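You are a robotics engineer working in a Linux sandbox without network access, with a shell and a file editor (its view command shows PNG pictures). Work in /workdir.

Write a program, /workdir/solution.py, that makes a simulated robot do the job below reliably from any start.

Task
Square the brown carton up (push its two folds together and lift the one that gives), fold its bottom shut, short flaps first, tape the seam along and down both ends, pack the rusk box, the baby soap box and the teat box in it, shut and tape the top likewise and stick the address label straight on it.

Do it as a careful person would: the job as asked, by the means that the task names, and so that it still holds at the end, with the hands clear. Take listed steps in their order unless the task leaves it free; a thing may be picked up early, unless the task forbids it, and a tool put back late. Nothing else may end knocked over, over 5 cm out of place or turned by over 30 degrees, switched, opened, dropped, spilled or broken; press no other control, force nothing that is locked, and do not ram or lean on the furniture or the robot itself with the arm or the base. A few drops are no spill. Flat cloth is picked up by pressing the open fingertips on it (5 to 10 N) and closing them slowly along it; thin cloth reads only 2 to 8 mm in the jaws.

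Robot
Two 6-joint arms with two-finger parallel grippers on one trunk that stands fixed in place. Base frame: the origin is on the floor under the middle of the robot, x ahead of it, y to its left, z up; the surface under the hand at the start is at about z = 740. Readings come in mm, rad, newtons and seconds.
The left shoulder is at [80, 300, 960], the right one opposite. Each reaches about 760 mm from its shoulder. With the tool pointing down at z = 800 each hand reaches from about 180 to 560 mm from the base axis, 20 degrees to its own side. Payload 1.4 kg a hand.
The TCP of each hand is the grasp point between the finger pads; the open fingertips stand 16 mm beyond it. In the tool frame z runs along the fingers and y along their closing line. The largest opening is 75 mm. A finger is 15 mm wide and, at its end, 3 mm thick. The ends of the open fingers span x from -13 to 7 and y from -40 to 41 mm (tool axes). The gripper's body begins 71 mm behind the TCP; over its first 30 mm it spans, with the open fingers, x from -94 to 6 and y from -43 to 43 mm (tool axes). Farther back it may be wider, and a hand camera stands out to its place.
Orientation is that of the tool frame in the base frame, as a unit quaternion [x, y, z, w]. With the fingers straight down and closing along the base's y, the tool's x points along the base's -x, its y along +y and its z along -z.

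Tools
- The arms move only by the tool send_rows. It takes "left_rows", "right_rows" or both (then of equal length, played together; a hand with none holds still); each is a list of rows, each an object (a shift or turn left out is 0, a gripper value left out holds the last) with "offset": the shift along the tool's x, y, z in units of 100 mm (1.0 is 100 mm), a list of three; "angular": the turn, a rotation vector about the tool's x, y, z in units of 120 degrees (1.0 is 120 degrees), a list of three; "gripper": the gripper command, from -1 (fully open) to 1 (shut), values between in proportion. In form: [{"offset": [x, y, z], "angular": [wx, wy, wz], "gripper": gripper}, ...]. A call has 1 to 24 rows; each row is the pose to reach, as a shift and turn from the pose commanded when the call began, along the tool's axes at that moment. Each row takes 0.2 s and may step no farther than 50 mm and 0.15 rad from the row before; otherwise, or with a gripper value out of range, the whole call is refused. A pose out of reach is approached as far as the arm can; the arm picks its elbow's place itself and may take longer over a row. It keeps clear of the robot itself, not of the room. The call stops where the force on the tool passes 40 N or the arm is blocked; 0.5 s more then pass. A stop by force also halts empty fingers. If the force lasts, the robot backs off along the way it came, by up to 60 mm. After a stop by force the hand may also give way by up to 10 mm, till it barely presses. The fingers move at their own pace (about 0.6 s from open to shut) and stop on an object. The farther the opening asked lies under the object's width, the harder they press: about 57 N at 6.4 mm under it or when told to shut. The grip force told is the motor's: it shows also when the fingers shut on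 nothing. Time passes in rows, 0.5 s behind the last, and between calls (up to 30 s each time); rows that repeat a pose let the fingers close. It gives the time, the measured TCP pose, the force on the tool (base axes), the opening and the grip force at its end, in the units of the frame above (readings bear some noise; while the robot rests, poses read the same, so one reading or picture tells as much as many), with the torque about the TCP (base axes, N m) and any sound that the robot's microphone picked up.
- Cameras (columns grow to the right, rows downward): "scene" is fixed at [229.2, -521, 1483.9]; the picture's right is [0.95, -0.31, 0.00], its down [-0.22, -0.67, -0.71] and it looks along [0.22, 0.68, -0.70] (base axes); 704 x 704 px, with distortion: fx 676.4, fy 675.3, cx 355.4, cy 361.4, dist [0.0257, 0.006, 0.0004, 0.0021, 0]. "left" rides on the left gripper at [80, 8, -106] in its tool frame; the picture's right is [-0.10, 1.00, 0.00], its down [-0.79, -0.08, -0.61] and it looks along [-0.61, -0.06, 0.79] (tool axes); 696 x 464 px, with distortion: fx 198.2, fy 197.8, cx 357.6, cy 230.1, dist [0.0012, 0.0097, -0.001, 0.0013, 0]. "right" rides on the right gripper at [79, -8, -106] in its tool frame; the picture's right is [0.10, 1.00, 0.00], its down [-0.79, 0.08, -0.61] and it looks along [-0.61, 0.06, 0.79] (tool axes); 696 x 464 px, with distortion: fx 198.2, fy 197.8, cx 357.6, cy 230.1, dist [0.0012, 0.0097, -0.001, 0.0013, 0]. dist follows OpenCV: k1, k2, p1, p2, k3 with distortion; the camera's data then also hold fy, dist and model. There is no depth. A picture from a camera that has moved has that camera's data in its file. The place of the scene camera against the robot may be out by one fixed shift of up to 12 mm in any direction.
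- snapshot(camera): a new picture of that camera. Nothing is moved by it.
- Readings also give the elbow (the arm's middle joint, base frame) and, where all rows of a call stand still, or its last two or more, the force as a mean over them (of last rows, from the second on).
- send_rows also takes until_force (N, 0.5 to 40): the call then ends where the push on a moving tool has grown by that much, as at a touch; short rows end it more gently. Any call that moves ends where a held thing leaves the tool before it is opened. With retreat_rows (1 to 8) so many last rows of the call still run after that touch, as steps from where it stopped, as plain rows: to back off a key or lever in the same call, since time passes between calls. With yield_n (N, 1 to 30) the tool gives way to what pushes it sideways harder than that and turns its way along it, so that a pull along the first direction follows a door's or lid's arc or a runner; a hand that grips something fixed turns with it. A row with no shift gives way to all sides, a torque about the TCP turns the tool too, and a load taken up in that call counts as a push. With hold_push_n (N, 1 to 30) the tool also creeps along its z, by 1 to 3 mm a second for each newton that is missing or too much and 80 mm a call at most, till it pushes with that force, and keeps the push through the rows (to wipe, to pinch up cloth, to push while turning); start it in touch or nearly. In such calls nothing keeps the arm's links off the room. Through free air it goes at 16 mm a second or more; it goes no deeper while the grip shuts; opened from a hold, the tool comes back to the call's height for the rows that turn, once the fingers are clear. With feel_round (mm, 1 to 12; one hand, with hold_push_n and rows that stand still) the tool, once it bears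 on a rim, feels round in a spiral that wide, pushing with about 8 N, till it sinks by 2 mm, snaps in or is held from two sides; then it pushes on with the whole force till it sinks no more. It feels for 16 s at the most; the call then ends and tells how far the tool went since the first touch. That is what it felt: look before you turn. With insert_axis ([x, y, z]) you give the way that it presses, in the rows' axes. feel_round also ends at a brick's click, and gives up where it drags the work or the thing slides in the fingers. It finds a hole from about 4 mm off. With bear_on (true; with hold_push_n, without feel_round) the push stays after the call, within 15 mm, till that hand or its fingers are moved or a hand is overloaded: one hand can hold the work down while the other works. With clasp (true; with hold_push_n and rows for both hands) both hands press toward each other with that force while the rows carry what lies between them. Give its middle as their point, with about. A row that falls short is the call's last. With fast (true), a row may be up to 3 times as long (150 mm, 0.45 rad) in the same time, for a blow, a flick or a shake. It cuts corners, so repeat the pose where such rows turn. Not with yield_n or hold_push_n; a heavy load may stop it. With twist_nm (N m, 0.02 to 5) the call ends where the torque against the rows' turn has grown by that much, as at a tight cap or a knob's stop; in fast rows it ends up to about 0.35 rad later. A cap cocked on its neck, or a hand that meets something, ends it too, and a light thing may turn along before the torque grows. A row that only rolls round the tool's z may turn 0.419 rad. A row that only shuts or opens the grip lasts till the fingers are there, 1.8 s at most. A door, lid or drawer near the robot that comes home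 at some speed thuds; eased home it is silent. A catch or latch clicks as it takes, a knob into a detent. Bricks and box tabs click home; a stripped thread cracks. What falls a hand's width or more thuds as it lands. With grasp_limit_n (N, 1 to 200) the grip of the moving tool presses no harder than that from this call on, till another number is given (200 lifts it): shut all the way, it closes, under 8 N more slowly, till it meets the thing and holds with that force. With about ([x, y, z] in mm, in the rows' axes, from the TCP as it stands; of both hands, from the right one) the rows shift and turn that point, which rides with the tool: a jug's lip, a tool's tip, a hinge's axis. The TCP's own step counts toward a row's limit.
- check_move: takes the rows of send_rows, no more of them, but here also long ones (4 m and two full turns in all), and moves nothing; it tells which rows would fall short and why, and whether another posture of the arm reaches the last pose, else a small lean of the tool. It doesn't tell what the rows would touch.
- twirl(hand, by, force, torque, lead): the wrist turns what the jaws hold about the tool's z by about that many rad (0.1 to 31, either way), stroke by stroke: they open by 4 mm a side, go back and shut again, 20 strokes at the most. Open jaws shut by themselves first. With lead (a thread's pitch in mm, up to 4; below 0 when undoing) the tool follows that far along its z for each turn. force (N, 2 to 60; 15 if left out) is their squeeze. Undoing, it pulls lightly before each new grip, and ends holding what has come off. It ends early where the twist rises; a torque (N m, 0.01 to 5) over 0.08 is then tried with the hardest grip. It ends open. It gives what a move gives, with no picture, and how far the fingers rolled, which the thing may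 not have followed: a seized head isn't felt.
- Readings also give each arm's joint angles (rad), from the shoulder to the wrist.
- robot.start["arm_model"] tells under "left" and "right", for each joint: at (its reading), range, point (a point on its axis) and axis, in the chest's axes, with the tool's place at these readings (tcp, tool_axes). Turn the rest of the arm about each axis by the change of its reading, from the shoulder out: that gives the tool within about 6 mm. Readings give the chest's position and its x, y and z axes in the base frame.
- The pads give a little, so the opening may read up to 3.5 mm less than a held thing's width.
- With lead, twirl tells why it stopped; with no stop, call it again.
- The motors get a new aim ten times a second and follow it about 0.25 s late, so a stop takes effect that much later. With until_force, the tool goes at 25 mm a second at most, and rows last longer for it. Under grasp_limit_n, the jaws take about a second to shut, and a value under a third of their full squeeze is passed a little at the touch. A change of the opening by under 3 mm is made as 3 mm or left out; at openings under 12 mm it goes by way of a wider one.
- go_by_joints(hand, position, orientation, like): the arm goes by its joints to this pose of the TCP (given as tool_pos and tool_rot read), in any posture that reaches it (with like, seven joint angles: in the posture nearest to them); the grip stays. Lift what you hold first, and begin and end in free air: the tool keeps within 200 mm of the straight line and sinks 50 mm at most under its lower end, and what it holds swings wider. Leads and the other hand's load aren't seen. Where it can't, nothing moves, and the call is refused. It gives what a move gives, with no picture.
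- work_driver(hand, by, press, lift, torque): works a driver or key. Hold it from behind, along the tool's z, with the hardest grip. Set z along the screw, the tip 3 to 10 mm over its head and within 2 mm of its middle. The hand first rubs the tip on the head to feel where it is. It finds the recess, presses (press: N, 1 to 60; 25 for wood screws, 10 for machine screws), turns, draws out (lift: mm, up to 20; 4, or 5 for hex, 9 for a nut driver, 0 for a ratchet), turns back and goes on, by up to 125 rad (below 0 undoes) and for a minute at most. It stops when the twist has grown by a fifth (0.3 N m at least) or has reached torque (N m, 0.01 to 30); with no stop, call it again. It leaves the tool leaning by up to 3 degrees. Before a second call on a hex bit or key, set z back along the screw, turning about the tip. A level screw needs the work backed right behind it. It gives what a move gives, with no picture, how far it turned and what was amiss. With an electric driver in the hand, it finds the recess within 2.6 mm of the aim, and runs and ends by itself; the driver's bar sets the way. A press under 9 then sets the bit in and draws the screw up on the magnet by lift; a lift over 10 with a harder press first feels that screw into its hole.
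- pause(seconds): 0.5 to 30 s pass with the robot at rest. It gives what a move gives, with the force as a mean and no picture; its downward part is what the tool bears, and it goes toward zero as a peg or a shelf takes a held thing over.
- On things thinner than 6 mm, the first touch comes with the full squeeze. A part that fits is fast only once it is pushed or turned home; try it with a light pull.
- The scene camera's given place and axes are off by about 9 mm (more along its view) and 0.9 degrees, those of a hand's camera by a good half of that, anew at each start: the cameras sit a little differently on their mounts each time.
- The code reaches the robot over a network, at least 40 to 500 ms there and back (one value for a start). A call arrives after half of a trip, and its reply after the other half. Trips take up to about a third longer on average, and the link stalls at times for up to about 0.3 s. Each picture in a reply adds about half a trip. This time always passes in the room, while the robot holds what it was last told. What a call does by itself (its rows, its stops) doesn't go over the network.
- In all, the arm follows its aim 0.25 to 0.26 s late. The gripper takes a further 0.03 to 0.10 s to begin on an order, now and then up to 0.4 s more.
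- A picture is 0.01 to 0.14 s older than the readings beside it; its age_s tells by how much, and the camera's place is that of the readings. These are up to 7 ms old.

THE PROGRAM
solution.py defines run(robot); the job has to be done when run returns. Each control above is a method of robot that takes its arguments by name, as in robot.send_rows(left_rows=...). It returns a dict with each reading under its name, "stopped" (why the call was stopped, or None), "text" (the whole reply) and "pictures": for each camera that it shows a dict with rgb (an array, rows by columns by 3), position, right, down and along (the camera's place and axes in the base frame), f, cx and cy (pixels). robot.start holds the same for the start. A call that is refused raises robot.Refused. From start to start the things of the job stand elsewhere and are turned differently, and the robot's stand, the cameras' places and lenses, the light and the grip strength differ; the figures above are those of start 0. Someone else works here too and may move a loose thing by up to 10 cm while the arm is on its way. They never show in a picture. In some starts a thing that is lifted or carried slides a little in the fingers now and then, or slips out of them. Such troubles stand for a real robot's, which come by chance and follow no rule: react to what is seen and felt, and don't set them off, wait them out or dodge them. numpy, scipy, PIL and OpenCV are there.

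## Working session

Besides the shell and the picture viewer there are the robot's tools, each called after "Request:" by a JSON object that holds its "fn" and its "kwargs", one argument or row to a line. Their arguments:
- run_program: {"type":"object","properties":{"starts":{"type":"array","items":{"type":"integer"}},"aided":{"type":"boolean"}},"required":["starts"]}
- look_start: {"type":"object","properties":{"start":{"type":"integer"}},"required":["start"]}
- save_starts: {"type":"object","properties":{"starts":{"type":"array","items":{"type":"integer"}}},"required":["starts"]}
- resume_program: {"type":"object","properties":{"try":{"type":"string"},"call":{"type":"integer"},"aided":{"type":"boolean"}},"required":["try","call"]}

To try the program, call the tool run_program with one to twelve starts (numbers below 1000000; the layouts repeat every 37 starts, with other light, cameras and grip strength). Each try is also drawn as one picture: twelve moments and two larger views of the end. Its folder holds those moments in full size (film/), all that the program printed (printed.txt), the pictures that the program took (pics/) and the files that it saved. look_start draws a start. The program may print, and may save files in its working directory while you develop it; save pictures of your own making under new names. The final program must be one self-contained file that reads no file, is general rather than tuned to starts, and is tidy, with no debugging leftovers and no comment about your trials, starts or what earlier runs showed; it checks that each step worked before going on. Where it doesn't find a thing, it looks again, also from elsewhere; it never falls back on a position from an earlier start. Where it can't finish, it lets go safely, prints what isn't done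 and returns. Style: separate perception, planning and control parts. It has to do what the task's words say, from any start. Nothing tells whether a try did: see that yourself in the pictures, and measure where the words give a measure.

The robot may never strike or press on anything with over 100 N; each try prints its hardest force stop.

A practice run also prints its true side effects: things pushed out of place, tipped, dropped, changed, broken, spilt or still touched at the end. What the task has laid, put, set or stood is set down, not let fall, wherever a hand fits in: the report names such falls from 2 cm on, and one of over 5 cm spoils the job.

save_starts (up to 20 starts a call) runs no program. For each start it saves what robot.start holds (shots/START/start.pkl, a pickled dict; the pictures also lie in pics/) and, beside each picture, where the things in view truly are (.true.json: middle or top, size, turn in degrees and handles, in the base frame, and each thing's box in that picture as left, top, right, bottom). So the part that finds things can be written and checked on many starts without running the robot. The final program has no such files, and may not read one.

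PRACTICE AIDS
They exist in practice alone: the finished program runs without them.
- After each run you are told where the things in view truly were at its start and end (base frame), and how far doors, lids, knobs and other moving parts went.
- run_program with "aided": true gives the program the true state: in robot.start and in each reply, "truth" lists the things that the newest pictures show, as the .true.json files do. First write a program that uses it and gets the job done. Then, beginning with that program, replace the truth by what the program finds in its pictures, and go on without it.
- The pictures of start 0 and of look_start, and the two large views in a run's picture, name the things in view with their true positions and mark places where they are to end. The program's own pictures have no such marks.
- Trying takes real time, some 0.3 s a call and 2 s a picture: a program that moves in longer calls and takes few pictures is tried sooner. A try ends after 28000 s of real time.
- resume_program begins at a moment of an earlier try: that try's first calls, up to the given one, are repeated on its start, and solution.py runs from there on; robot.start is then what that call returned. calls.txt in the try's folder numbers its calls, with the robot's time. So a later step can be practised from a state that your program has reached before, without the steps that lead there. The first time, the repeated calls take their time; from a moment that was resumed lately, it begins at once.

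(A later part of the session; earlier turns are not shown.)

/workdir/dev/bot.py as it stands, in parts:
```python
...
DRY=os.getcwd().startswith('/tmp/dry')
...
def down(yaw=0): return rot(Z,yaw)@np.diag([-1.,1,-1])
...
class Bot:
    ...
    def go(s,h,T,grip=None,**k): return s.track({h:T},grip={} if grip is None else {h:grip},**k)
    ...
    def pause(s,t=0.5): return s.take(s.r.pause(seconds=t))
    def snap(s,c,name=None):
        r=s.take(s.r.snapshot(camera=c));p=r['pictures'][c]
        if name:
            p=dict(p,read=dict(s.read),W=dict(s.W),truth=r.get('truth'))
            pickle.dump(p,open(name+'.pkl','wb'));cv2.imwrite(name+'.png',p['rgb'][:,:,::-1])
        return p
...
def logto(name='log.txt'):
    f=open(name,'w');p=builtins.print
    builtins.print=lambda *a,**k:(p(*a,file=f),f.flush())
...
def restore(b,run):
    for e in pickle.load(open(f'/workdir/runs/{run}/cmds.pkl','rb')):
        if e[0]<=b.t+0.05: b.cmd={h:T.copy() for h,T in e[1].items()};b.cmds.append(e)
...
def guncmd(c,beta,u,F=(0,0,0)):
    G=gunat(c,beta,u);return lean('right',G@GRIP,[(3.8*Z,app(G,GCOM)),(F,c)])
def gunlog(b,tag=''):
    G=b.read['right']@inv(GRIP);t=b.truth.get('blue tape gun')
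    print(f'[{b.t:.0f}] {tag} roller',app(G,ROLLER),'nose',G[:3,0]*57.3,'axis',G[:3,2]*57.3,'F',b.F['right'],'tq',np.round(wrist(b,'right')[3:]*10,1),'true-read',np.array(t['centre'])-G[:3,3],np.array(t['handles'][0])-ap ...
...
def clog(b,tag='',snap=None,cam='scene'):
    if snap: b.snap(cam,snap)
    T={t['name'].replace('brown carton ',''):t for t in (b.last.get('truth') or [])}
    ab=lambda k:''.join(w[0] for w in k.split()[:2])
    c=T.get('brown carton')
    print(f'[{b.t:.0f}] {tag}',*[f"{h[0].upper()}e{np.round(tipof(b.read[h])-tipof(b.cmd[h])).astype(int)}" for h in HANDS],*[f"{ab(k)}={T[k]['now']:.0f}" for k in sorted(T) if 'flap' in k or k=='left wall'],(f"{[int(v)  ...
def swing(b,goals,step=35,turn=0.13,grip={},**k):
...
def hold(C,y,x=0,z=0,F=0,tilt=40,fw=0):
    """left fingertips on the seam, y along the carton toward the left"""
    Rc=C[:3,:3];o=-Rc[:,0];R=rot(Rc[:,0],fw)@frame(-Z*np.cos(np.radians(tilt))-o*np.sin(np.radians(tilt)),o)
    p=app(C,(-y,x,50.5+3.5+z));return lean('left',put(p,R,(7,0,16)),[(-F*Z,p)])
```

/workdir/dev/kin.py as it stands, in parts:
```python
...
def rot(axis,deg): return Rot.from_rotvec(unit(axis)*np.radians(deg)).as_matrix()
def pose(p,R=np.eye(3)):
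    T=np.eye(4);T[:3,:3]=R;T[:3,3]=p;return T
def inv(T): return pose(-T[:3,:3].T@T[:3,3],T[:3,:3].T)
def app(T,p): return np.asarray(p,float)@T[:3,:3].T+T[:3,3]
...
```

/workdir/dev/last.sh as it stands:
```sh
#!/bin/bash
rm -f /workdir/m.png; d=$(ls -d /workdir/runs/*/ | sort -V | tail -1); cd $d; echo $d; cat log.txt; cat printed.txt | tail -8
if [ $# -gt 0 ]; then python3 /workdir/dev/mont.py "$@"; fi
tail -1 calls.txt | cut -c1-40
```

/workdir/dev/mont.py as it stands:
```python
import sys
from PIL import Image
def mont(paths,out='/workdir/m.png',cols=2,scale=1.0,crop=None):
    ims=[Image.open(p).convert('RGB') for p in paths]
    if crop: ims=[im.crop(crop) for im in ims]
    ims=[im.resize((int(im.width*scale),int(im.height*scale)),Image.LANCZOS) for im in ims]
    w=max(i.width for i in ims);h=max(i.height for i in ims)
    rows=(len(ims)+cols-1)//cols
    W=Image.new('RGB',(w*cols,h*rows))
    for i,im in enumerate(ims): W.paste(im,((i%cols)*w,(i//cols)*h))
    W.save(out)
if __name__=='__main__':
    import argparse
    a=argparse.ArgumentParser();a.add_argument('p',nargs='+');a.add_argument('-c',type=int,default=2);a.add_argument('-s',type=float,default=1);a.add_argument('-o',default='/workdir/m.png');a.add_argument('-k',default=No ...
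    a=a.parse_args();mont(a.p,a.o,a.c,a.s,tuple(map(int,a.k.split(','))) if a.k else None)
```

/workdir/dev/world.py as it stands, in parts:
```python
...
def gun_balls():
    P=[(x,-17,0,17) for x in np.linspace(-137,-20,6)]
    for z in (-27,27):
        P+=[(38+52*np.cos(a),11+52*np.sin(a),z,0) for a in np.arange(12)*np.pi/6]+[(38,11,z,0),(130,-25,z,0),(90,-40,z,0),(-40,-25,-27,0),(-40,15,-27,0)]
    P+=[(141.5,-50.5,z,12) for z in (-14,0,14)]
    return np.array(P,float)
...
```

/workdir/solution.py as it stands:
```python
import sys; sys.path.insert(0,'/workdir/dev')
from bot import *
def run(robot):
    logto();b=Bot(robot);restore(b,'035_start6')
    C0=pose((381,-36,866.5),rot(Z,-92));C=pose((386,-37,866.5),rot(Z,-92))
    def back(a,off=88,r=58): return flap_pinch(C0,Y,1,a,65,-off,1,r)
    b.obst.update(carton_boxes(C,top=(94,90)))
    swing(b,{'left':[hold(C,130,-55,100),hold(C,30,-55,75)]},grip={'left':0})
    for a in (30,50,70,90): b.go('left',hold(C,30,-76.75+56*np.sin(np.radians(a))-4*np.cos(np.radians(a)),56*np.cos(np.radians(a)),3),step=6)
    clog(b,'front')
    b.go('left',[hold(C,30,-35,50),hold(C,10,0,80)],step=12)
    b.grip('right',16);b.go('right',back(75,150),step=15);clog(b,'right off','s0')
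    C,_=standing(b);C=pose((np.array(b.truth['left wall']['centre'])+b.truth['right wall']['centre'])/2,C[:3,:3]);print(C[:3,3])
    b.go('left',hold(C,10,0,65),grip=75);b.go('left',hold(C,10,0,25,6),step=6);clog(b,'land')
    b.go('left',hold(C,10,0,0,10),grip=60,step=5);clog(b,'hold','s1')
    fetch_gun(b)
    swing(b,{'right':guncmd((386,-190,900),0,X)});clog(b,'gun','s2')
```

```bash
cd /workdir; echo -----; cat dev/kin.py; echo -----; cat dev/world.py; echo; echo ----; cat dev/dry.py; ls runs | tail -5
```

```text
-----
import numpy as np
from scipy.spatial.transform import Rotation as Rot
X,Y,Z=np.eye(3)
def unit(v): v=np.asarray(v,float); return v/np.linalg.norm(v)
def rot(axis,deg): return Rot.from_rotvec(unit(axis)*np.radians(deg)).as_matrix()
def pose(p,R=np.eye(3)):
    T=np.eye(4);T[:3,:3]=R;T[:3,3]=p;return T
def inv(T): return pose(-T[:3,:3].T@T[:3,3],T[:3,:3].T)
def app(T,p): return np.asarray(p,float)@T[:3,:3].T+T[:3,3]
def frame(z,x):
    z=unit(z);x=unit(np.asarray(x,float)-np.dot(x,z)*z);return np.column_stack([x,np.cross(z,x),z])
SIDE={'left':1,'right':-1}
UP,FORE,WR,HAND,OFF=264.0,252.2,74.0,166.3,44.0
LO=np.array([-2.583,-1.536,0.035,-1.536,0.035,-2.059]);HI=np.array([3.019,2.059,3.054,1.536,3.107,2.059])
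BEND=1.9113-np.pi/2-np.arctan2(25.2,250.95)
def ik(hand,T):
    s=SIDE[hand];R=T[:3,:3]
    w=T[:3,3]-HAND*R[:,2]-OFF*R[:,0]-np.array([60,300*s,960.])
    az=np.arctan2(w[1],w[0]);r=np.array([np.cos(az),np.sin(az),0]);n=np.cross(Z,r)
    z=R[:,2];pitch=np.arctan2(z@r,z[2])%(2*np.pi)   # from up, toward r
    if pitch>1.5*np.pi+0.5: pitch-=2*np.pi
    d=np.sin(pitch)*r+np.cos(pitch)*Z
    yaw=np.arcsin(np.clip(z@n,-1,1))
    a=w-WR*d-20*r;ar,az_=a@r,a[2];D=np.hypot(ar,az_)
    c=(D*D-UP*UP-FORE*FORE)/(2*UP*FORE);short=max(0,D-UP-FORE)
    e=np.arccos(np.clip(c,-1,1))
    q1=np.arctan2(ar,az_)-np.arctan2(FORE*np.sin(e),UP+FORE*np.cos(e))
    q2=e+BEND;q3=pitch-q1-q2
    x0=np.cross(n,d);y0=np.cross(z,x0)
    roll=np.arctan2(R[:,0]@y0,R[:,0]@x0)
    return np.array([-s*az,q1,q2,q3,np.pi/2+s*yaw,-s*roll]),short
def margin(hand,T):
    q,short=ik(hand,T)
    m=np.minimum(q-LO,HI-q); m[2]=min(m[2],q[2]-BEND)
    return (-short/100 if short>0 else m.min()),int(m.argmin())
def links(hand,T):
    q,_=ik(hand,T);s=SIDE[hand];az=-s*q[0];r=np.array([np.cos(az),np.sin(az),0])
    sh=np.array([60,300*s,960.])+20*r
    f=lambda a:np.sin(a)*r+np.cos(a)*Z
    el=sh+UP*f(q[1]);w4=el+FORE*f(q[1]+q[2]-BEND);w5=w4+WR*f(q[1]+q[2]+q[3])
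    return sh,el,w4,w5
def fk(hand,q):
    s=SIDE[hand];az=-s*q[0];r=np.array([np.cos(az),np.sin(az),0]);n=np.cross(Z,r)
    base=np.array([60,300*s,960.]);sh=base+20*r
    f=lambda a:np.sin(a)*r+np.cos(a)*Z
    el=sh+UP*f(q[1]);w4=el+FORE*f(q[1]+q[2]-BEND);d=f(q[1]+q[2]+q[3]);w5=w4+WR*d
    yaw=s*(q[4]-np.pi/2);z=np.cos(yaw)*d+np.sin(yaw)*n
    x0=np.cross(n,d);y0=np.cross(z,x0);roll=-s*q[5];x=np.cos(roll)*x0+np.sin(roll)*y0
    T=pose(w5+HAND*z+OFF*x,np.column_stack([x,np.cross(z,x),z]))
    axes=np.array([-s*Z,n,n,n,s*np.cross(d,n),-s*z]);pts=np.array([base,sh,el,w4,w5,w5])
    return T,axes,pts
def jac(hand,q,p=None):
    T,axes,pts=fk(hand,q);p=T[:3,3] if p is None else p
    return np.vstack([np.cross(axes,p-pts).T,axes.T])
def hand_points(w=0.0):
    P=[]
    for z,hy,x0 in ((16,1.5,-8),(5,3.5,-13),(-10,6.5,-20),(-25,12,-33),(-40,18,-52),(-55,24,-78),(-70,24,-94)):
        for sy in (-1,1):
            for x in np.linspace(x0,7,4): P+=[(x,sy*(w/2+hy),z),(x,sy*w/2,z)]
    for z in (-71,-86,-101):
        for x in np.linspace(-94,6,6):
            for y in np.linspace(-50,50,5): P.append((x,y,z))
    for z in (-120,-145,-170,-195):
        for a in np.arange(8)*np.pi/4: P.append((-44+33*np.cos(a),33*np.sin(a),z))
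    for x in (10,35,60): P.append((x,0,-125+x/6))
    for dx in (-14,14):
        for dy in (-20,20):
            for dz in (-14,14): P.append((86+dx,dy,-114+dz))
    return np.array(P,float)
def box_dist(P,T,half):
    d=np.abs(app(inv(T),P))-half
    return np.linalg.norm(np.maximum(d,0),axis=-1)+np.minimum(d.max(-1),0)
-----
import numpy as np
from kin import *
def hand_balls(w):
    P=[]
    for z,hy,x0 in ((15,1.5,-8),(5,3.5,-13),(-10,6.5,-20),(-25,12,-33),(-40,18,-52),(-55,24,-78),(-70,24,-94)):
        for sy in (-1,1):
            for x in np.linspace(x0,7,2 if z>-20 else 4): P+=[(x,sy*(w/2+hy),z,0),(x,sy*w/2,z,0)]
    for z in (-71,-101):
        for x in np.linspace(-94,6,5):
            for y in np.linspace(-50,50,5): P.append((x,y,z,0))
    for z in (-120,-145,-170): P.append((-44,0,z,35))
    P.append((-95,0,-166,33))
    for x in (10,35,60): P.append((x,0,-125+x/6,6))
    P.append((84,0,-112,20))
    return np.array(P,float)
def arm_balls(h,T,w,held=None):
    B=hand_balls(w)
    if held is not None: B=np.vstack([B,held])
    B=np.c_[app(T,B[:,:3]),B[:,3]];sh,el,w4,w5=links(h,T)
    A=[(*(a+(b-a)*f),r) for a,b,r,n in ((sh,el,45,7),(el,w4,40,8),(w4,w5,40,3)) for f in np.linspace(0,1,n)]
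    return np.vstack([B,A])
def box(c,size,yaw=0): return pose(c,rot(Z,yaw)),np.array(size,float)/2
def gun_balls():
    P=[(x,-17,0,17) for x in np.linspace(-137,-20,6)]
    for z in (-27,27):
        P+=[(38+52*np.cos(a),11+52*np.sin(a),z,0) for a in np.arange(12)*np.pi/6]+[(38,11,z,0),(130,-25,z,0),(90,-40,z,0),(-40,-25,-27,0),(-40,15,-27,0)]
    P+=[(141.5,-50.5,z,12) for z in (-14,0,14)]
    return np.array(P,float)
HL,HW,HH,CARD,FLAP=110,75,50.5,3.5,76
def flap_frame(C,side,end,deg):
    """side: outward normal in the carton frame (+-x short, +-y long); end +1 top, -1 bottom. y along the flap from hinge, z outer normal"""
    n=np.array(side,float);short=abs(n[0])>.5;a=np.radians(deg)
    o=n*((HL if short else HW)+CARD/2)+Z*end*(HH-(CARD if short else 0))
    y=end*Z*np.cos(a)-n*np.sin(a);z=n*np.cos(a)+end*Z*np.sin(a)
    return C@pose(o,np.column_stack([np.cross(y,z),y,z]))
def carton_boxes(C,top=(0,0),bottom=(0,0)):
    out={}
    for nm,n in (('+x',X),('-x',-X),('+y',Y),('-y',-Y)):
        short=abs(n[0])>.5;w=HW if short else HL
        out['wall'+nm]=(C@pose(n*((HL if short else HW)+CARD/2)),np.array([CARD/2,w,HH] if short else [w,CARD/2,HH]))
        for e,en,ang in ((1,'t',top),(-1,'b',bottom)):
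            out[en+'flap'+nm]=(flap_frame(C,n,e,ang[0 if short else 1])@pose((0,FLAP/2,0)),np.array([w-2,FLAP/2,CARD/2]))
    return out
def room6():
    return dict(table=box((525,0,690),(600,1300,100)),rusk=box((286,178,760),(125,55,40),-86),soap=box((391,177,756),(85,55,32),-88),teat=box((388,361,760),(90,48,40),9),
        feeder=box((546,190,777),(118,120,75)),label=box((520,190,815),(114,76,1)),leaflet=(pose((712,-66,872),rot(Y,28)),np.array([3,210,150.])),platform=box((0,0,880),(260,800,40)))
def nearest(B,obst,skip_arm=('platform',)):
    return {k:(box_dist(B[:-18,:3],*v)-B[:-18,3]).min() if k in skip_arm else (box_dist(B[:,:3],*v)-B[:,3]).min() for k,v in obst.items()}
def apart(A,B): return (np.linalg.norm(A[:,None,:3]-B[None,:,:3],axis=2)-A[:,None,3]-B[None,:,3]).min()

----
"""dry run: kinematics only. usage: dry.py [run call]"""
import sys,os,pickle,runpy,copy; sys.path.insert(0,'/workdir/dev')
import numpy as np
from kin import *
class Refused(Exception): pass
class Fake:
    Refused=Refused
    def __init__(s,run=None,call=None,start=6):
        s.base=pickle.load(open(f'/workdir/shots/{start}/start.pkl','rb'));s.t=0.0
        s.T={h:pose(s.base[h+'_tool_pos'],Rot.from_quat(s.base[h+'_tool_rot']).as_matrix()) for h in SIDE};s.W={h:75. for h in SIDE}
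        import json
        s.truth=json.load(open(f'/workdir/shots/{start}/pics/000_scene.true.json'))['things']+[{'name': 'blue tape gun', 'centre': [414.0, -451.0, 769.0], 'size': [307.0, 125.0, 58.0], 'yaw': -6.0, 'tilt': 0, 'foot_top_z': [740.0, 798.0], 'handles': [[319.0, -458.0, 769.0]]}]
        if run:
            s.t=float([l.split()[1] for l in open(f'/workdir/runs/{run}/calls.txt') if l.split()[0]==str(call)][0])
            for e in pickle.load(open(f'/workdir/runs/{run}/cmds.pkl','rb')):
                if e[0]<=s.t+.05: s.T={h:T.copy() for h,T in e[1].items()}
        s.start=s.reply();s.low=9
    def reply(s):
        r=dict(s.base,t=s.t,stopped=None,truth=s.truth,text='')
        for h in SIDE:
            r[h+'_tool_pos']=s.T[h][:3,3].tolist();r[h+'_tool_rot']=Rot.from_matrix(s.T[h][:3,:3]).as_quat().tolist();r[h+'_joint angles']=np.insert(ik(h,s.T[h])[0],2,0).tolist();r[h+'_width']=s.W[h]
        return r
    def send_rows(s,left_rows=None,right_rows=None,**k):
        for h,rows in (('left',left_rows),('right',right_rows)):
            if rows:
                T0=s.T[h]
                for r in rows:
                    s.T[h]=T0@pose(np.array(r.get('offset',[0,0,0]))*100,Rot.from_rotvec(np.array(r.get('angular',[0,0,0]))*np.radians(120)).as_matrix())
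                    s.low=min(s.low,margin(h,s.T[h])[0])
                    if 'gripper' in r: s.W[h]=(1-r['gripper'])*37.5
        s.t+=0.2*len(left_rows or right_rows)+.8;return s.reply()
    def go_by_joints(s,hand,position,orientation,**k):
        s.T[hand]=pose(position,Rot.from_quat(orientation).as_matrix());s.t+=3;return s.reply()
    def pause(s,seconds): s.t+=seconds;return s.reply()
    def snapshot(s,camera): s.t+=.4;return s.reply()
if __name__=='__main__':
    os.makedirs('/tmp/dry',exist_ok=True);os.chdir('/tmp/dry');P=print
    import builtins,traceback
    f=Fake(*sys.argv[1:3])
    try: runpy.run_path('/workdir/solution.py')['run'](f);P('dry ok t',round(f.t),'lowest margin',round(f.low,3))
    except Exception: builtins.print=P;P(''.join([l for l in traceback.format_exc().splitlines(True) if 'solution.py' in l or 'Error' in l]))
031_start6
032_start6
033_start6
034_start6
035_start6
```

Request:
{"fn": "resume_program", "kwargs": {
  "try": "035_start6",
  "call": 120,
  "aided": true
}}

```text
start 6: the program ran to its end; ended at 262 s after 30 calls; force stops 0; side effects: carton back bottom is still touched; tape gun is still touched; picture: runs/036_start6/film.png
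truly, at the start (base frame, mm): brown carton middle [386.0, -45.0, 742.0], turned -90.0 degrees; rusk box middle [286.0, 178.0, 760.0], turned -86.0 degrees; brown carton inside top [341.0, -45.0, 818.0], turned -90.0 degrees; baby soap box middle [391.0, 177.0, 756.0], turned -88.0 degrees; teat box middle [388.0, 361.0, 760.0], turned -171.0 degrees; address label middle [520.0, 190.0, 815.0], turned -90.0 degrees; brown carton left bottom flap middle [301.0, -10.0, 748.0], turned to 0.0 degrees (shut 90.0, open 0.0); brown carton front bottom flap middle [297.0, -45.0, 742.0], turned to 0.0 degrees (shut 90.0, open 0.0); brown carton left wall middle [386.0, -10.0, 748.0], turned to 2.0 degrees (shut 90.0, open 0.0); brown carton back bottom flap middle [297.0, -195.0, 751.0], turned to 0.0 degrees (shut 90.0, open 0.0); brown carton back wall middle [386.0, -195.0, 751.0], turned to 178.0 degrees (shut 90.0, open 0.0); brown carton left top flap middle [471.0, -10.0, 748.0], turned to 0.0 degrees (shut 90.0, open 0.0); brown carton right bottom flap middle [301.0, -230.0, 744.0], turned to -0.0 degrees (shut 90.0, open 0.0); brown carton front top flap middle [475.0, -45.0, 742.0], turned to 0.0 degrees (shut 90.0, open 0.0); brown carton right wall middle [386.0, -230.0, 744.0], turned to 2.0 degrees (shut 90.0, open 0.0); label feeder middle [546.0, 190.0, 777.0], turned -90.0 degrees
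truly, at the end (base frame, mm): brown carton middle [266.0, -65.0, 866.0], turned -83.0 degrees; rusk box middle [286.0, 178.0, 760.0], turned -86.0 degrees; baby soap box middle [391.0, 177.0, 756.0], turned -88.0 degrees; teat box middle [388.0, 361.0, 760.0], turned -171.0 degrees; address label middle [520.0, 190.0, 815.0], turned -90.0 degrees; brown carton back bottom flap middle [392.0, -55.0, 943.0], turned to 46.1 degrees (shut 90.0, open 0.0); blue tape gun middle [390.0, -238.0, 1027.0], turned 167.0 degrees; brown carton left bottom flap middle [331.0, 15.0, 914.0], turned to 88.8 degrees (shut 90.0, open 0.0); brown carton back wall middle [419.0, -51.0, 866.0], turned to 92.6 degrees (shut 90.0, open 0.0); brown carton front bottom flap middle [290.0, -61.0, 946.0], turned to 39.8 degrees (shut 90.0, open 0.0); brown carton right bottom flap middle [353.0, -131.0, 914.0], turned to 88.9 degrees (shut 90.0, open 0.0); brown carton left wall middle [328.0, 53.0, 866.0], turned to 87.4 degrees (shut 90.0, open 0.0); brown carton right wall middle [357.0, -169.0, 866.0], turned to 87.4 degrees (shut 90.0, open 0.0); brown carton back top flap middle [415.0, -52.0, 778.0], turned to 6.4 degrees (shut 90.0, open 0.0); brown carton left top flap middle [328.0, 52.0, 781.0], turned to 1.2 degrees (shut 90.0, open 0.0); brown carton right top flap middle [357.0, -170.0, 781.0], turned to -1.4 degrees (shut 90.0, open 0.0)
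truly, parts that move: brown carton left bottom flap turns from 90 (shut) to 0 (open) degrees: 0 at the start, 0 to 94.2 on the way, 88.8 at the end; brown carton front bottom flap turns from 90 (shut) to 0 (open) degrees: 0 at the start, -1.1 to 83.3 on the way, 39.8 at the end; brown carton left wall turns from 90 (shut) to 0 (open) degrees: 2 at the start, 2 to 88.8 on the way, 87.4 at the end; brown carton back bottom flap turns from 90 (shut) to 0 (open) degrees: 0 at the start, -15.7 to 77.3 on the way, 46.1 at the end; brown carton back wall turns from 90 (shut) to 0 (open) degrees: 178 at the start, 91.2 to 178 on the way, 92.6 at the end; brown carton left top flap turns from 90 (shut) to 0 (open) degrees: 0 at the start, 0 to 1.3 on the way, 1.2 at the end; brown carton right bottom flap turns from 90 (shut) to 0 (open) degrees: -0 at the start, -0 to 94.7 on the way, 88.9 at the end; brown carton front top flap turns from 90 (shut) to 0 (open) degrees: 0 at the start, -6 to 0 on the way, -3 at the end
```

```bash
cd /workdir; dev/last.sh s0.png s1.png s2.png -c 3 -s 0.8 -k 170,150,700,700
```

```text
/workdir/runs/036_start6/
[206] front Le[-9 -7  9] Re[ 4 -1  4] bb=77 fb=83 ft=-6 lb=89 lt=1 lw=89 rb=89 rt=-1 [316, -33, 866] y-93 t90
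[212] right off Le[-2 -3  2] Re[-1  1  3] bb=66 fb=41 ft=-4 lb=89 lt=1 lw=87 rb=89 rt=-1 [306, -72, 891] y-92 t89
[383.  -77.5 891. ]
[217] land Le[-1 -3  4] Re[-1  1  3] bb=58 fb=40 ft=-2 lb=89 lt=1 lw=87 rb=89 rt=-1 [278, -77, 889] y-83 t89
[219] hold Le[ 2 -4  6] Re[-1  1  3] bb=46 fb=40 ft=-3 lb=89 lt=1 lw=87 rb=89 rt=-1 [266, -64, 866] y-83 t90
[261] gun Le[ 2 -4  6] Re[ -2   0 -19] bb=46 bt=6 fb=40 lb=89 lt=1 lw=87 rb=89 rt=-1 [266, -65, 866] y-83 t90
150 261.9 s snapshot
```

View /workdir/m.png

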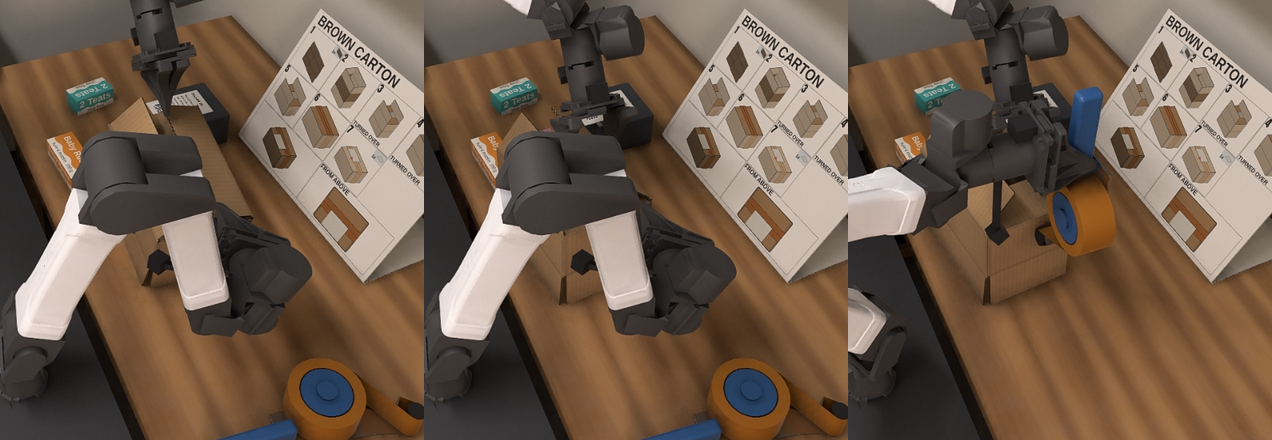

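```bash
cd /workdir; cat > solution.py <<'EOF'
import sys; sys.path.insert(0,'/workdir/dev')
from bot import *
def run(robot):
    logto();b=Bot(robot);restore(b,'036_start6')
    C=pose((342.5,-58,866.5),rot(Z,-83));u=C[:3,1];t=-C[:3,0]
    b.held['right']=np.c_[app(inv(GRIP),gun_balls()[:,:3]),gun_balls()[:,3]]
    b.go('right',guncmd(app(C,(170,0,40)),0,u))
    b.go('left',hold(C,10,0,80),grip=30,step=10);clog(b,'up','s0')
    if not DRY: C=pose((np.array(b.truth['left wall']['centre'])+b.truth['right wall']['centre'])/2,rot(Z,b.truth['brown carton']['yaw']));u=C[:3,1]
    b.go('left',hold(C,30,-2,72),grip=75);b.go('left',hold(C,30,-2,25,6),step=6);clog(b,'land')
    b.go('left',hold(C,30,0,0,10),grip=60,step=5);clog(b,'hold','s1')
    b.go('right',guncmd(app(C,(150,0,5)),15,u));gunlog(b,'near');b.snap('right','r0');b.snap('left','l0')
EOF
python3 dev/dry.py 036_start6 150
```

```text
dry ok t 275 lowest margin 0.184
```

Request:
{"fn": "resume_program", "kwargs": {
  "try": "036_start6",
  "call": 150,
  "aided": true
}}

```text
start 6: the program ran to its end; ended at 277 s after 10 calls; force stops 0; side effects: carton back bottom is still touched; carton front bottom is still touched; tape gun is still touched; picture: runs/037_start6/film.png
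truly, at the start (base frame, mm): brown carton middle [386.0, -45.0, 742.0], turned -90.0 degrees; rusk box middle [286.0, 178.0, 760.0], turned -86.0 degrees; brown carton inside top [341.0, -45.0, 818.0], turned -90.0 degrees; baby soap box middle [391.0, 177.0, 756.0], turned -88.0 degrees; teat box middle [388.0, 361.0, 760.0], turned -171.0 degrees; address label middle [520.0, 190.0, 815.0], turned -90.0 degrees; brown carton left bottom flap middle [301.0, -10.0, 748.0], turned to 0.0 degrees (shut 90.0, open 0.0); brown carton front bottom flap middle [297.0, -45.0, 742.0], turned to 0.0 degrees (shut 90.0, open 0.0); brown carton left wall middle [386.0, -10.0, 748.0], turned to 2.0 degrees (shut 90.0, open 0.0); brown carton back bottom flap middle [297.0, -195.0, 751.0], turned to 0.0 degrees (shut 90.0, open 0.0); brown carton back wall middle [386.0, -195.0, 751.0], turned to 178.0 degrees (shut 90.0, open 0.0); brown carton left top flap middle [471.0, -10.0, 748.0], turned to 0.0 degrees (shut 90.0, open 0.0); brown carton right bottom flap middle [301.0, -230.0, 744.0], turned to -0.0 degrees (shut 90.0, open 0.0); brown carton front top flap middle [475.0, -45.0, 742.0], turned to 0.0 degrees (shut 90.0, open 0.0); brown carton right wall middle [386.0, -230.0, 744.0], turned to 2.0 degrees (shut 90.0, open 0.0); label feeder middle [546.0, 190.0, 777.0], turned -90.0 degrees
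truly, at the end (base frame, mm): brown carton middle [250.0, -52.0, 866.0], turned -89.0 degrees; rusk box middle [286.0, 178.0, 760.0], turned -86.0 degrees; brown carton inside top [327.0, -50.0, 911.0], turned -89.0 degrees; baby soap box middle [391.0, 177.0, 756.0], turned -88.0 degrees; teat box middle [388.0, 361.0, 760.0], turned -171.0 degrees; address label middle [520.0, 190.0, 815.0], turned -90.0 degrees; brown carton left bottom flap middle [324.0, 20.0, 913.0], turned to 89.7 degrees (shut 90.0, open 0.0); brown carton front bottom flap middle [288.0, -51.0, 917.0], turned to 90.1 degrees (shut 90.0, open 0.0); brown carton back bottom flap middle [366.0, -56.0, 918.0], turned to 87.6 degrees (shut 90.0, open 0.0); blue tape gun middle [335.0, -284.0, 980.0], turned 96.0 degrees; brown carton left wall middle [324.0, 58.0, 866.0], turned to 87.4 degrees (shut 90.0, open 0.0); brown carton back wall middle [404.0, -55.0, 866.0], turned to 92.6 degrees (shut 90.0, open 0.0); brown carton right wall middle [330.0, -165.0, 866.0], turned to 87.4 degrees (shut 90.0, open 0.0); brown carton left top flap middle [324.0, 57.0, 781.0], turned to 1.2 degrees (shut 90.0, open 0.0); brown carton front top flap middle [247.0, -52.0, 778.0], turned to -3.9 degrees (shut 90.0, open 0.0); brown carton right top flap middle [329.0, -166.0, 781.0], turned to -1.4 degrees (shut 90.0, open 0.0)
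truly, parts that move: brown carton left bottom flap turns from 90 (shut) to 0 (open) degrees: 0 at the start, 0 to 89.7 on the way, 89.7 at the end; brown carton front bottom flap turns from 90 (shut) to 0 (open) degrees: 0 at the start, 0 to 90.1 on the way, 90.1 at the end; brown carton left wall turns from 90 (shut) to 0 (open) degrees: 2 at the start, 2 to 88.8 on the way, 87.4 at the end; brown carton back bottom flap turns from 90 (shut) to 0 (open) degrees: 0 at the start, 0 to 87.6 on the way, 87.6 at the end; brown carton back wall turns from 90 (shut) to 0 (open) degrees: 178 at the start, 91.2 to 178 on the way, 92.6 at the end; brown carton left top flap turns from 90 (shut) to 0 (open) degrees: 0 at the start, 0 to 1.2 on the way, 1.2 at the end; brown carton right bottom flap turns from 90 (shut) to 0 (open) degrees: -0 at the start, -0 to 89.7 on the way, 89.7 at the end; brown carton front top flap turns from 90 (shut) to 0 (open) degrees: 0 at the start, -6 to 0 on the way, -3.9 at the end
```

```bash
cd /workdir; cat dev/mont.py; dev/last.sh s0.png s1.png r0.png l0.png -c 2 -s 0.9
```

```text
import sys
from PIL import Image
def mont(paths,out='/workdir/m.png',cols=2,scale=1.0,crop=None):
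    ims=[Image.open(p).convert('RGB') for p in paths]
    if crop: ims=[im.crop(crop) for im in ims]
    ims=[im.resize((int(im.width*scale),int(im.height*scale)),Image.LANCZOS) for im in ims]
    w=max(i.width for i in ims);h=max(i.height for i in ims)
    rows=(len(ims)+cols-1)//cols
    W=Image.new('RGB',(w*cols,h*rows))
    for i,im in enumerate(ims): W.paste(im,((i%cols)*w,(i//cols)*h))
    W.save(out)
if __name__=='__main__':
    import argparse
    a=argparse.ArgumentParser();a.add_argument('p',nargs='+');a.add_argument('-c',type=int,default=2);a.add_argument('-s',type=float,default=1);a.add_argument('-o',default='/workdir/m.png');a.add_argument('-k',default=None)
    a=a.parse_args();mont(a.p,a.o,a.c,a.s,tuple(map(int,a.k.split(','))) if a.k else None)
/workdir/runs/037_start6/
[266] up Le[ 0 -2  2] Re[ -1  -1 -18] bb=36 fb=40 ft=-3 lb=89 lt=1 lw=87 rb=89 rt=-1 [249, -52, 866] y-89 t90
[271] land Le[ 4 -8 10] Re[ -1  -1 -18] bb=60 fb=58 ft=-3 lb=89 lt=1 lw=87 rb=89 rt=-1 [249, -52, 866] y-89 t90
[273] hold Le[  9 -17  17] Re[ -1  -1 -18] bb=88 fb=90 ft=-4 lb=90 lt=1 lw=87 rb=90 rt=-1 [250, -52, 866] y-89 t90
[276] near roller [ 327.8 -204.   869.8] nose [ -0.6  14.7 -55.4] axis [-57.3  -1.3   0.3] F [ 2.6  3.2 -5. ] tq [-8.9  2.   0.7] true-read [  4.7   1.6 -14. ] [  7.   -0.7 -14.9] ['stops so far: 1, the hardest at 42 N']
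160 276.5 s snapshot
```

View /workdir/m.png

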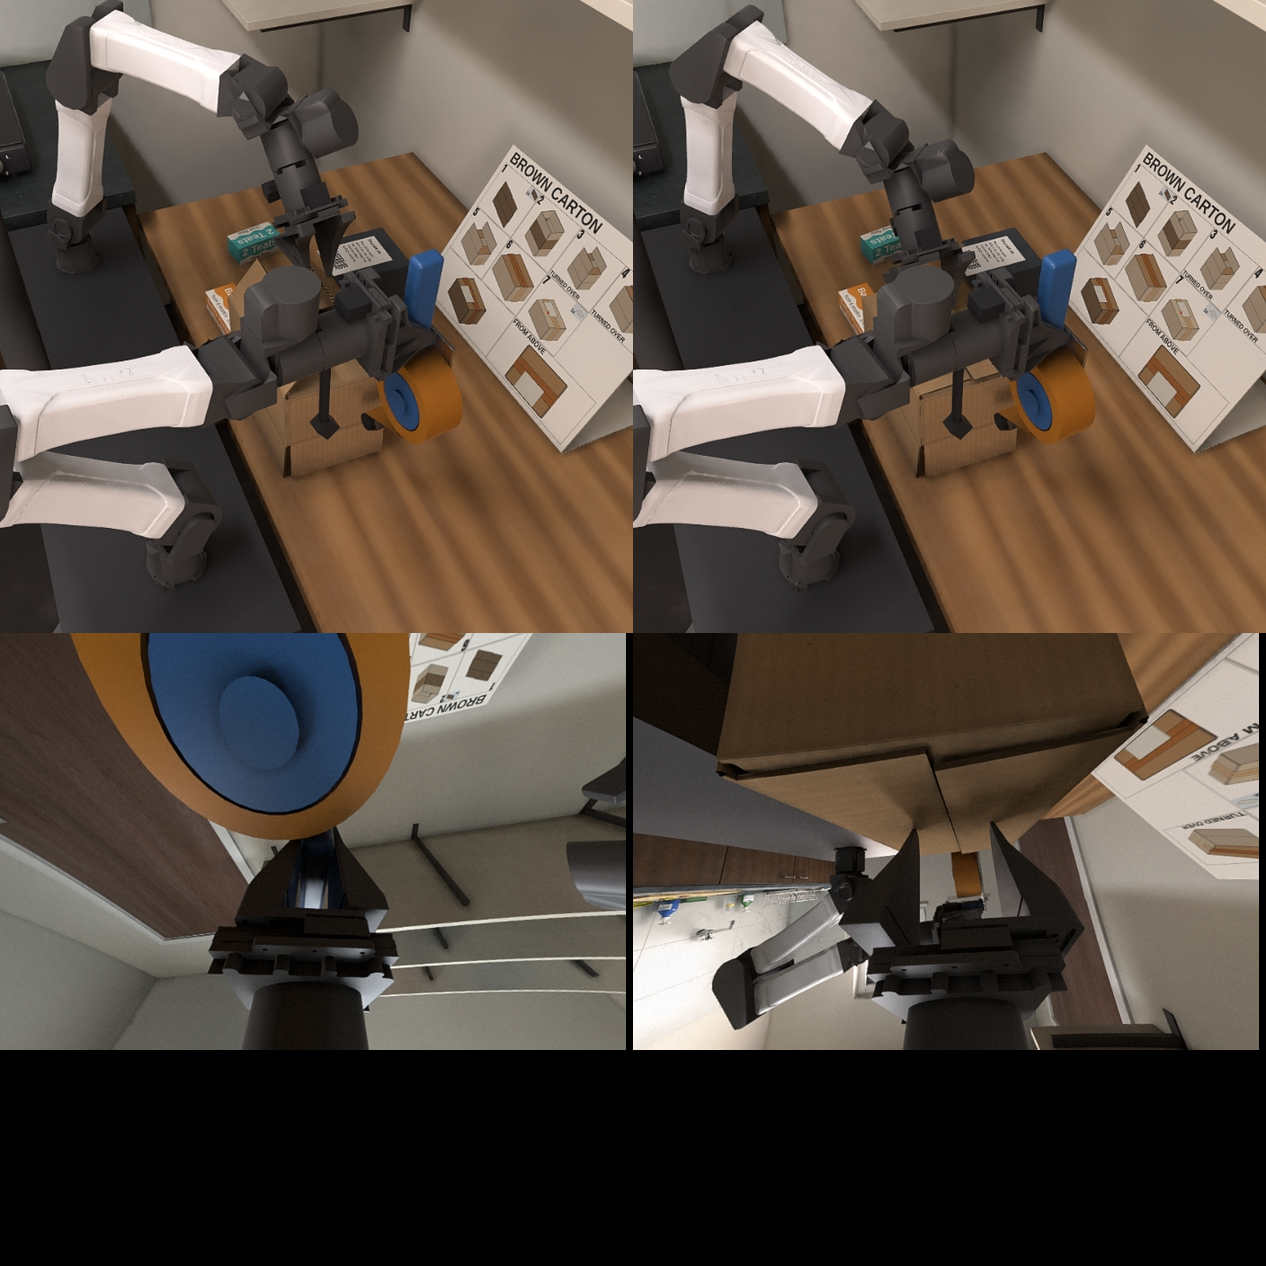

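```bash
cd /workdir; cat > solution.py <<'EOF'
import sys; sys.path.insert(0,'/workdir/dev')
from bot import *
def run(robot):
    logto();b=Bot(robot);restore(b,'037_start6')
    C=pose((327,-53.5,866.5),rot(Z,-89));u=C[:3,1];t=-C[:3,0]
    b.held['right']=np.c_[app(inv(GRIP),gun_balls()[:,:3]),gun_balls()[:,3]]
    E=np.array([-1,-5,13.])
    def g(x,z,beta,F=(0,0,0)): return guncmd(app(C,(x,0,z))+E,beta,u,np.array(F,float))
    b.go('right',g(125.5,8,20),step=6);gunlog(b,'touch');clog(b)
    b.go('right',g(125.5,8,20,5*t),step=3);gunlog(b,'press');clog(b,'','s0');b.pause(1)
    b.go('right',g(125.5,30,20,5*t+2*Z),step=4);gunlog(b,'up1');clog(b,'','s1')
    b.go('right',g(125.5,52,20,5*t+2*Z),step=4);gunlog(b,'up2');clog(b,'','s2')
    b.go('right',[g(122,63,15,3*t-3*Z),g(113,66,10,2*t-6*Z),g(95,66,5,2*t-6*Z)],step=4);gunlog(b,'over');clog(b,'','s3');b.snap('left','l0')
EOF
python3 dev/dry.py 037_start6 160
```

```text
dry ok t 292 lowest margin 0.146
```

Request:
{"fn": "resume_program", "kwargs": {
  "try": "037_start6",
  "call": 160,
  "aided": true
}}

```text
start 6: the program ran to its end; ended at 295 s after 11 calls; force stops 0; side effects: carton back bottom is still touched; carton front bottom is still touched; tape gun is still touched; picture: runs/038_start6/film.png
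truly, at the start (base frame, mm): brown carton middle [386.0, -45.0, 742.0], turned -90.0 degrees; rusk box middle [286.0, 178.0, 760.0], turned -86.0 degrees; brown carton inside top [341.0, -45.0, 818.0], turned -90.0 degrees; baby soap box middle [391.0, 177.0, 756.0], turned -88.0 degrees; teat box middle [388.0, 361.0, 760.0], turned -171.0 degrees; address label middle [520.0, 190.0, 815.0], turned -90.0 degrees; brown carton left bottom flap middle [301.0, -10.0, 748.0], turned to 0.0 degrees (shut 90.0, open 0.0); brown carton front bottom flap middle [297.0, -45.0, 742.0], turned to 0.0 degrees (shut 90.0, open 0.0); brown carton left wall middle [386.0, -10.0, 748.0], turned to 2.0 degrees (shut 90.0, open 0.0); brown carton back bottom flap middle [297.0, -195.0, 751.0], turned to 0.0 degrees (shut 90.0, open 0.0); brown carton back wall middle [386.0, -195.0, 751.0], turned to 178.0 degrees (shut 90.0, open 0.0); brown carton left top flap middle [471.0, -10.0, 748.0], turned to 0.0 degrees (shut 90.0, open 0.0); brown carton right bottom flap middle [301.0, -230.0, 744.0], turned to -0.0 degrees (shut 90.0, open 0.0); brown carton front top flap middle [475.0, -45.0, 742.0], turned to 0.0 degrees (shut 90.0, open 0.0); brown carton right wall middle [386.0, -230.0, 744.0], turned to 2.0 degrees (shut 90.0, open 0.0); label feeder middle [546.0, 190.0, 777.0], turned -90.0 degrees
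truly, at the end (base frame, mm): brown carton middle [250.0, -52.0, 866.0], turned -89.0 degrees; brown carton inside top [327.0, -50.0, 911.0], turned -89.0 degrees; teat box middle [388.0, 361.0, 760.0], turned -171.0 degrees; address label middle [520.0, 190.0, 815.0], turned -90.0 degrees; brown carton left bottom flap middle [324.0, 20.0, 913.0], turned to 89.9 degrees (shut 90.0, open 0.0); brown carton front bottom flap middle [289.0, -51.0, 917.0], turned to 90.2 degrees (shut 90.0, open 0.0); brown carton back bottom flap middle [366.0, -56.0, 918.0], turned to 88.1 degrees (shut 90.0, open 0.0); blue tape gun middle [333.0, -210.0, 1068.0], turned 100.0 degrees; brown carton left wall middle [325.0, 58.0, 866.0], turned to 87.5 degrees (shut 90.0, open 0.0); brown carton back wall middle [404.0, -55.0, 866.0], turned to 92.5 degrees (shut 90.0, open 0.0); brown carton right bottom flap middle [330.0, -127.0, 913.0], turned to 89.9 degrees (shut 90.0, open 0.0); brown carton right wall middle [330.0, -165.0, 866.0], turned to 87.5 degrees (shut 90.0, open 0.0); brown carton left top flap middle [324.0, 58.0, 781.0], turned to 1.2 degrees (shut 90.0, open 0.0); brown carton front top flap middle [247.0, -52.0, 778.0], turned to -4.0 degrees (shut 90.0, open 0.0); brown carton right top flap middle [329.0, -166.0, 781.0], turned to -1.4 degrees (shut 90.0, open 0.0); label feeder middle [546.0, 190.0, 777.0], turned -90.0 degrees
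truly, parts that move: brown carton left bottom flap turns from 90 (shut) to 0 (open) degrees: 0 at the start, 0 to 89.9 on the way, 89.9 at the end; brown carton front bottom flap turns from 90 (shut) to 0 (open) degrees: 0 at the start, 0 to 90.2 on the way, 90.2 at the end; brown carton left wall turns from 90 (shut) to 0 (open) degrees: 2 at the start, 2 to 87.5 on the way, 87.5 at the end; brown carton back bottom flap turns from 90 (shut) to 0 (open) degrees: 0 at the start, 0 to 88.1 on the way, 88.1 at the end; brown carton back wall turns from 90 (shut) to 0 (open) degrees: 178 at the start, 92.5 to 178 on the way, 92.5 at the end; brown carton left top flap turns from 90 (shut) to 0 (open) degrees: 0 at the start, 0 to 1.2 on the way, 1.2 at the end; brown carton right bottom flap turns from 90 (shut) to 0 (open) degrees: -0 at the start, -0 to 89.9 on the way, 89.9 at the end; brown carton front top flap turns from 90 (shut) to 0 (open) degrees: 0 at the start, -4 to 0 on the way, -4 at the end
```

```bash
cd /workdir; dev/last.sh s0.png s1.png s2.png s3.png -c 4 -s 1.1 -k 260,300,540,580
```

```text
/workdir/runs/038_start6/
[278] touch roller [ 329.4 -185.6  887.3] nose [ -0.3  19.4 -53.9] axis [-57.3  -1.2  -0.1] F [ 3.  -1.6 -5.8] tq [-8.   2.6  1.2] true-read [  4.9  -0.5 -14. ] [  6.8  -1.6 -13.9] ['stops so far: 1, the hardest at 42 N']
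[278]  Le[  9 -17  17] Re[ -1  -1 -20] bb=88 bt=7 fb=90 ft=-4 lb=90 lw=87 rb=90 rt=-1 [250, -52, 866] y-89 t90
[280] press roller [ 328.  -182.5  887.5] nose [ -0.7  19.9 -53.7] axis [-57.3  -1.2   0.3] F [-2.3 -6.5 -5.2] tq [-9.6 -6.5  9.7] true-read [  4.5  -2.4 -14.3] [  6.7  -3.7 -14.1] ['heard: rip', 'stops so far: 1, the hardest at 42 N']
[280]  Le[  9 -17  17] Re[  1 -14 -24] bb=88 fb=90 ft=-4 lb=90 lt=1 lw=87 rt=-1 [250, -52, 866] y-89 t90
[285] up1 roller [ 334.1 -182.2  918.4] nose [  1.2  20.5 -53.5] axis [-57.3  -0.9  -1.7] F [-0.8 -1.6 -7.3] tq [-10.5  -6.4  11. ] true-read [  4.6  -2.5 -14.3] [  7.1  -2.7 -14.8] ['heard: rip, rip', 'stops so far: 1, the hardest at 42 N']
[285]  Le[  9 -17  17] Re[  1 -17 -27] bb=88 fb=90 ft=-4 lb=90 lt=1 lw=87 rt=-1 [250, -52, 866] y-89 t90
[288] up2 roller [ 328.7 -157.7  953. ] nose [  0.5  24.6 -51.8] axis [-57.1  -4.2  -2.6] F [ 1.3 -0.4 -7.8] tq [-8.4  1.   1.7] true-read [  5.6  -0.5 -13.3] [  6.9  -1.6 -14.2] ['heard: rip', 'stops so far: 1, the hardest at 42 N']
[288]  Le[  9 -17  17] Re[  0  -2 -21] bb=88 fb=90 ft=-4 lb=90 lw=88 rb=90 rt=-1 [250, -52, 866] y-89 t90
[293] over roller [ 324.5 -144.2  943.9] nose [ -0.9   6.7 -56.9] axis [-57.2  -2.4   0.6] F [-1.  -3.3 -1.9] tq [ 1.7  2.  -3.7] true-read [  4.5  -2.7 -10.4] [  5.8  -2.5 -11.4] ['stops so far: 1, the hardest at 42 N']
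[293]  Le[  9 -17  17] Re[1 0 4] bb=88 fb=90 ft=-4 lb=90 lt=1 lw=88 rb=90 rt=-1 [250, -52, 866] y-89 t90
171 294.4 s snapshot
```

View /workdir/m.png

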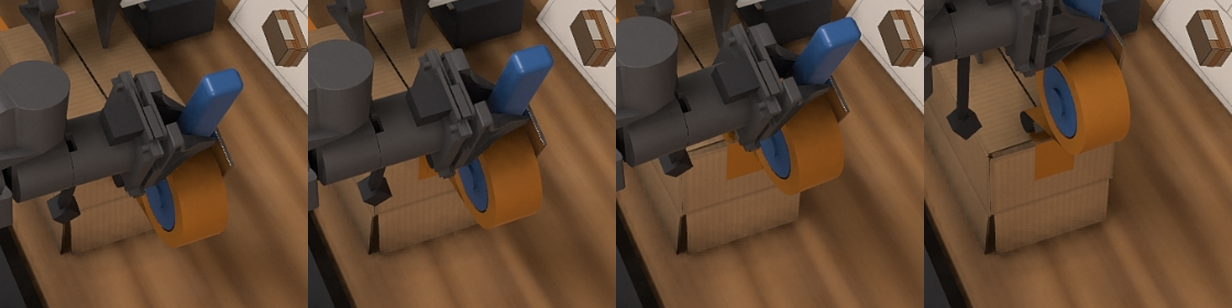

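```bash
cd /workdir
cat > solution.py <<'EOF'
import sys; sys.path.insert(0,'/workdir/dev')
from bot import *
def run(robot):
    logto();b=Bot(robot);restore(b,'038_start6')
    C=pose((327,-53.5,866.5),rot(Z,-89));u=C[:3,1];t=-C[:3,0]
    b.held['right']=np.c_[app(inv(GRIP),gun_balls()[:,:3]),gun_balls()[:,3]]
    E=np.array([-1,0,11.])
    def g(x,z,beta,F=(0,0,0)): return guncmd(app(C,(x,0,z))+E,beta,u,np.array(F,float))
    b.go('right',g(40,66,10,2*t-7*Z),step=8);gunlog(b,'top');clog(b)
    b.go('left',[hold(C,30,0,30),hold(C,60,0,90)],step=8);clog(b,'left off','s0')
    b.go('left',hold(C,260,0,90),step=25);b.snap('left','l0')
    b.go('right',g(-40,66,-20,2*t-7*Z),step=8);gunlog(b,'top2');clog(b)
    b.go('right',g(-105,66,-55,2*t-7*Z),step=8);gunlog(b,'end');clog(b,'','s1')
    b.go('right',[g(-116,65,-58,1*t-5*Z),g(-124,58,-60,-3*Z),g(-125.5,45,-60,-t-2*Z)],step=4);gunlog(b,'corner');clog(b,'','s2');b.snap('left','l1')
    b.go('right',g(-125.5,5,-60,-t-2*Z),step=4);gunlog(b,'down');clog(b,'','s3');b.snap('left','l2')
    for be in (-45,-30,-15): b.go('right',g(-130,0,be,-2*Z),step=4,turn=.06);gunlog(b,f'cut{be}');clog(b)
    b.snap('left','l3')
EOF
python3 dev/dry.py 038_start6 171
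```

```text
line 13 m0.20 {'arms': -60}
line 14 m0.16 {'arms': -49}
line 15 m0.16 {'arms': -18}
line 16 m0.16 {'arms': -24}
line 16 m0.18 {'arms': -30}
line 16 m0.21 {'arms': -28}
dry ok t 332 lowest margin 0.138
```

```bash
cd /workdir; sed -i 's/hold(C,260,0,90),step=25/[hold(C,260,0,90),hold(C,390,0,-20,tilt=25)],step=25/' solution.py; python3 dev/dry.py 038_start6 171
```

```text
line 13 m0.20 {'arms': 0}
line 14 m0.16 {'arms': -39}
line 15 m0.16 {'arms': -31}
line 16 m0.16 {'arms': -26}
line 16 m0.18 {'arms': 2}
dry ok t 334 lowest margin 0.138
```

```bash
cd /workdir; sed -i 's/hold(C,390,0,-20,tilt=25)/hold(C,540,0,-20,tilt=35)/' solution.py; python3 dev/dry.py 038_start6 171
```

```text
    try: runpy.run_path('/workdir/solution.py')['run'](f);P('dry ok t',round(f.t),'lowest margin',round(f.low,3))
  File "/workdir/solution.py", line 11, in run
    if m[i][0]<0: raise RuntimeError(f'out of reach {h} {i} {m[i]} {p[i][:3,3]} {np.degrees(ik(h,p[i])[0])}')
RuntimeError: out of reach left 20 (np.float64(-0.3648485010603988), 5) [317.5 489.9 917.6] [ -44.2   27.5   87.3   90.8   65.3 -138.9]
```

```bash
cd /workdir; python3 - <<'EOF'
import re
s=open('solution.py').read()
s=s.replace("b.go('left',[hold(C,260,0,90),hold(C,540,0,-20,tilt=35)],step=25)","b.go('left',hold(C,200,0,90),step=25);swing(b,{'left':pose((290,500,930),rot(X,-30)@down(25))})")
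open('solution.py','w').write(s)
EOF
python3 dev/dry.py 038_start6 171
```

```text
    try: runpy.run_path('/workdir/solution.py')['run'](f);P('dry ok t',round(f.t),'lowest margin',round(f.low,3))
  File "/workdir/solution.py", line 11, in run
    if margin(h,g[min(j,len(g)-1)])[0]<0: raise RuntimeError(f'out of reach goal {h} {j} {margin(h,g[min(j,len(g)-1)])}')
RuntimeError: out of reach goal left 0 (np.float64(-0.05865253486066391), 3)
```

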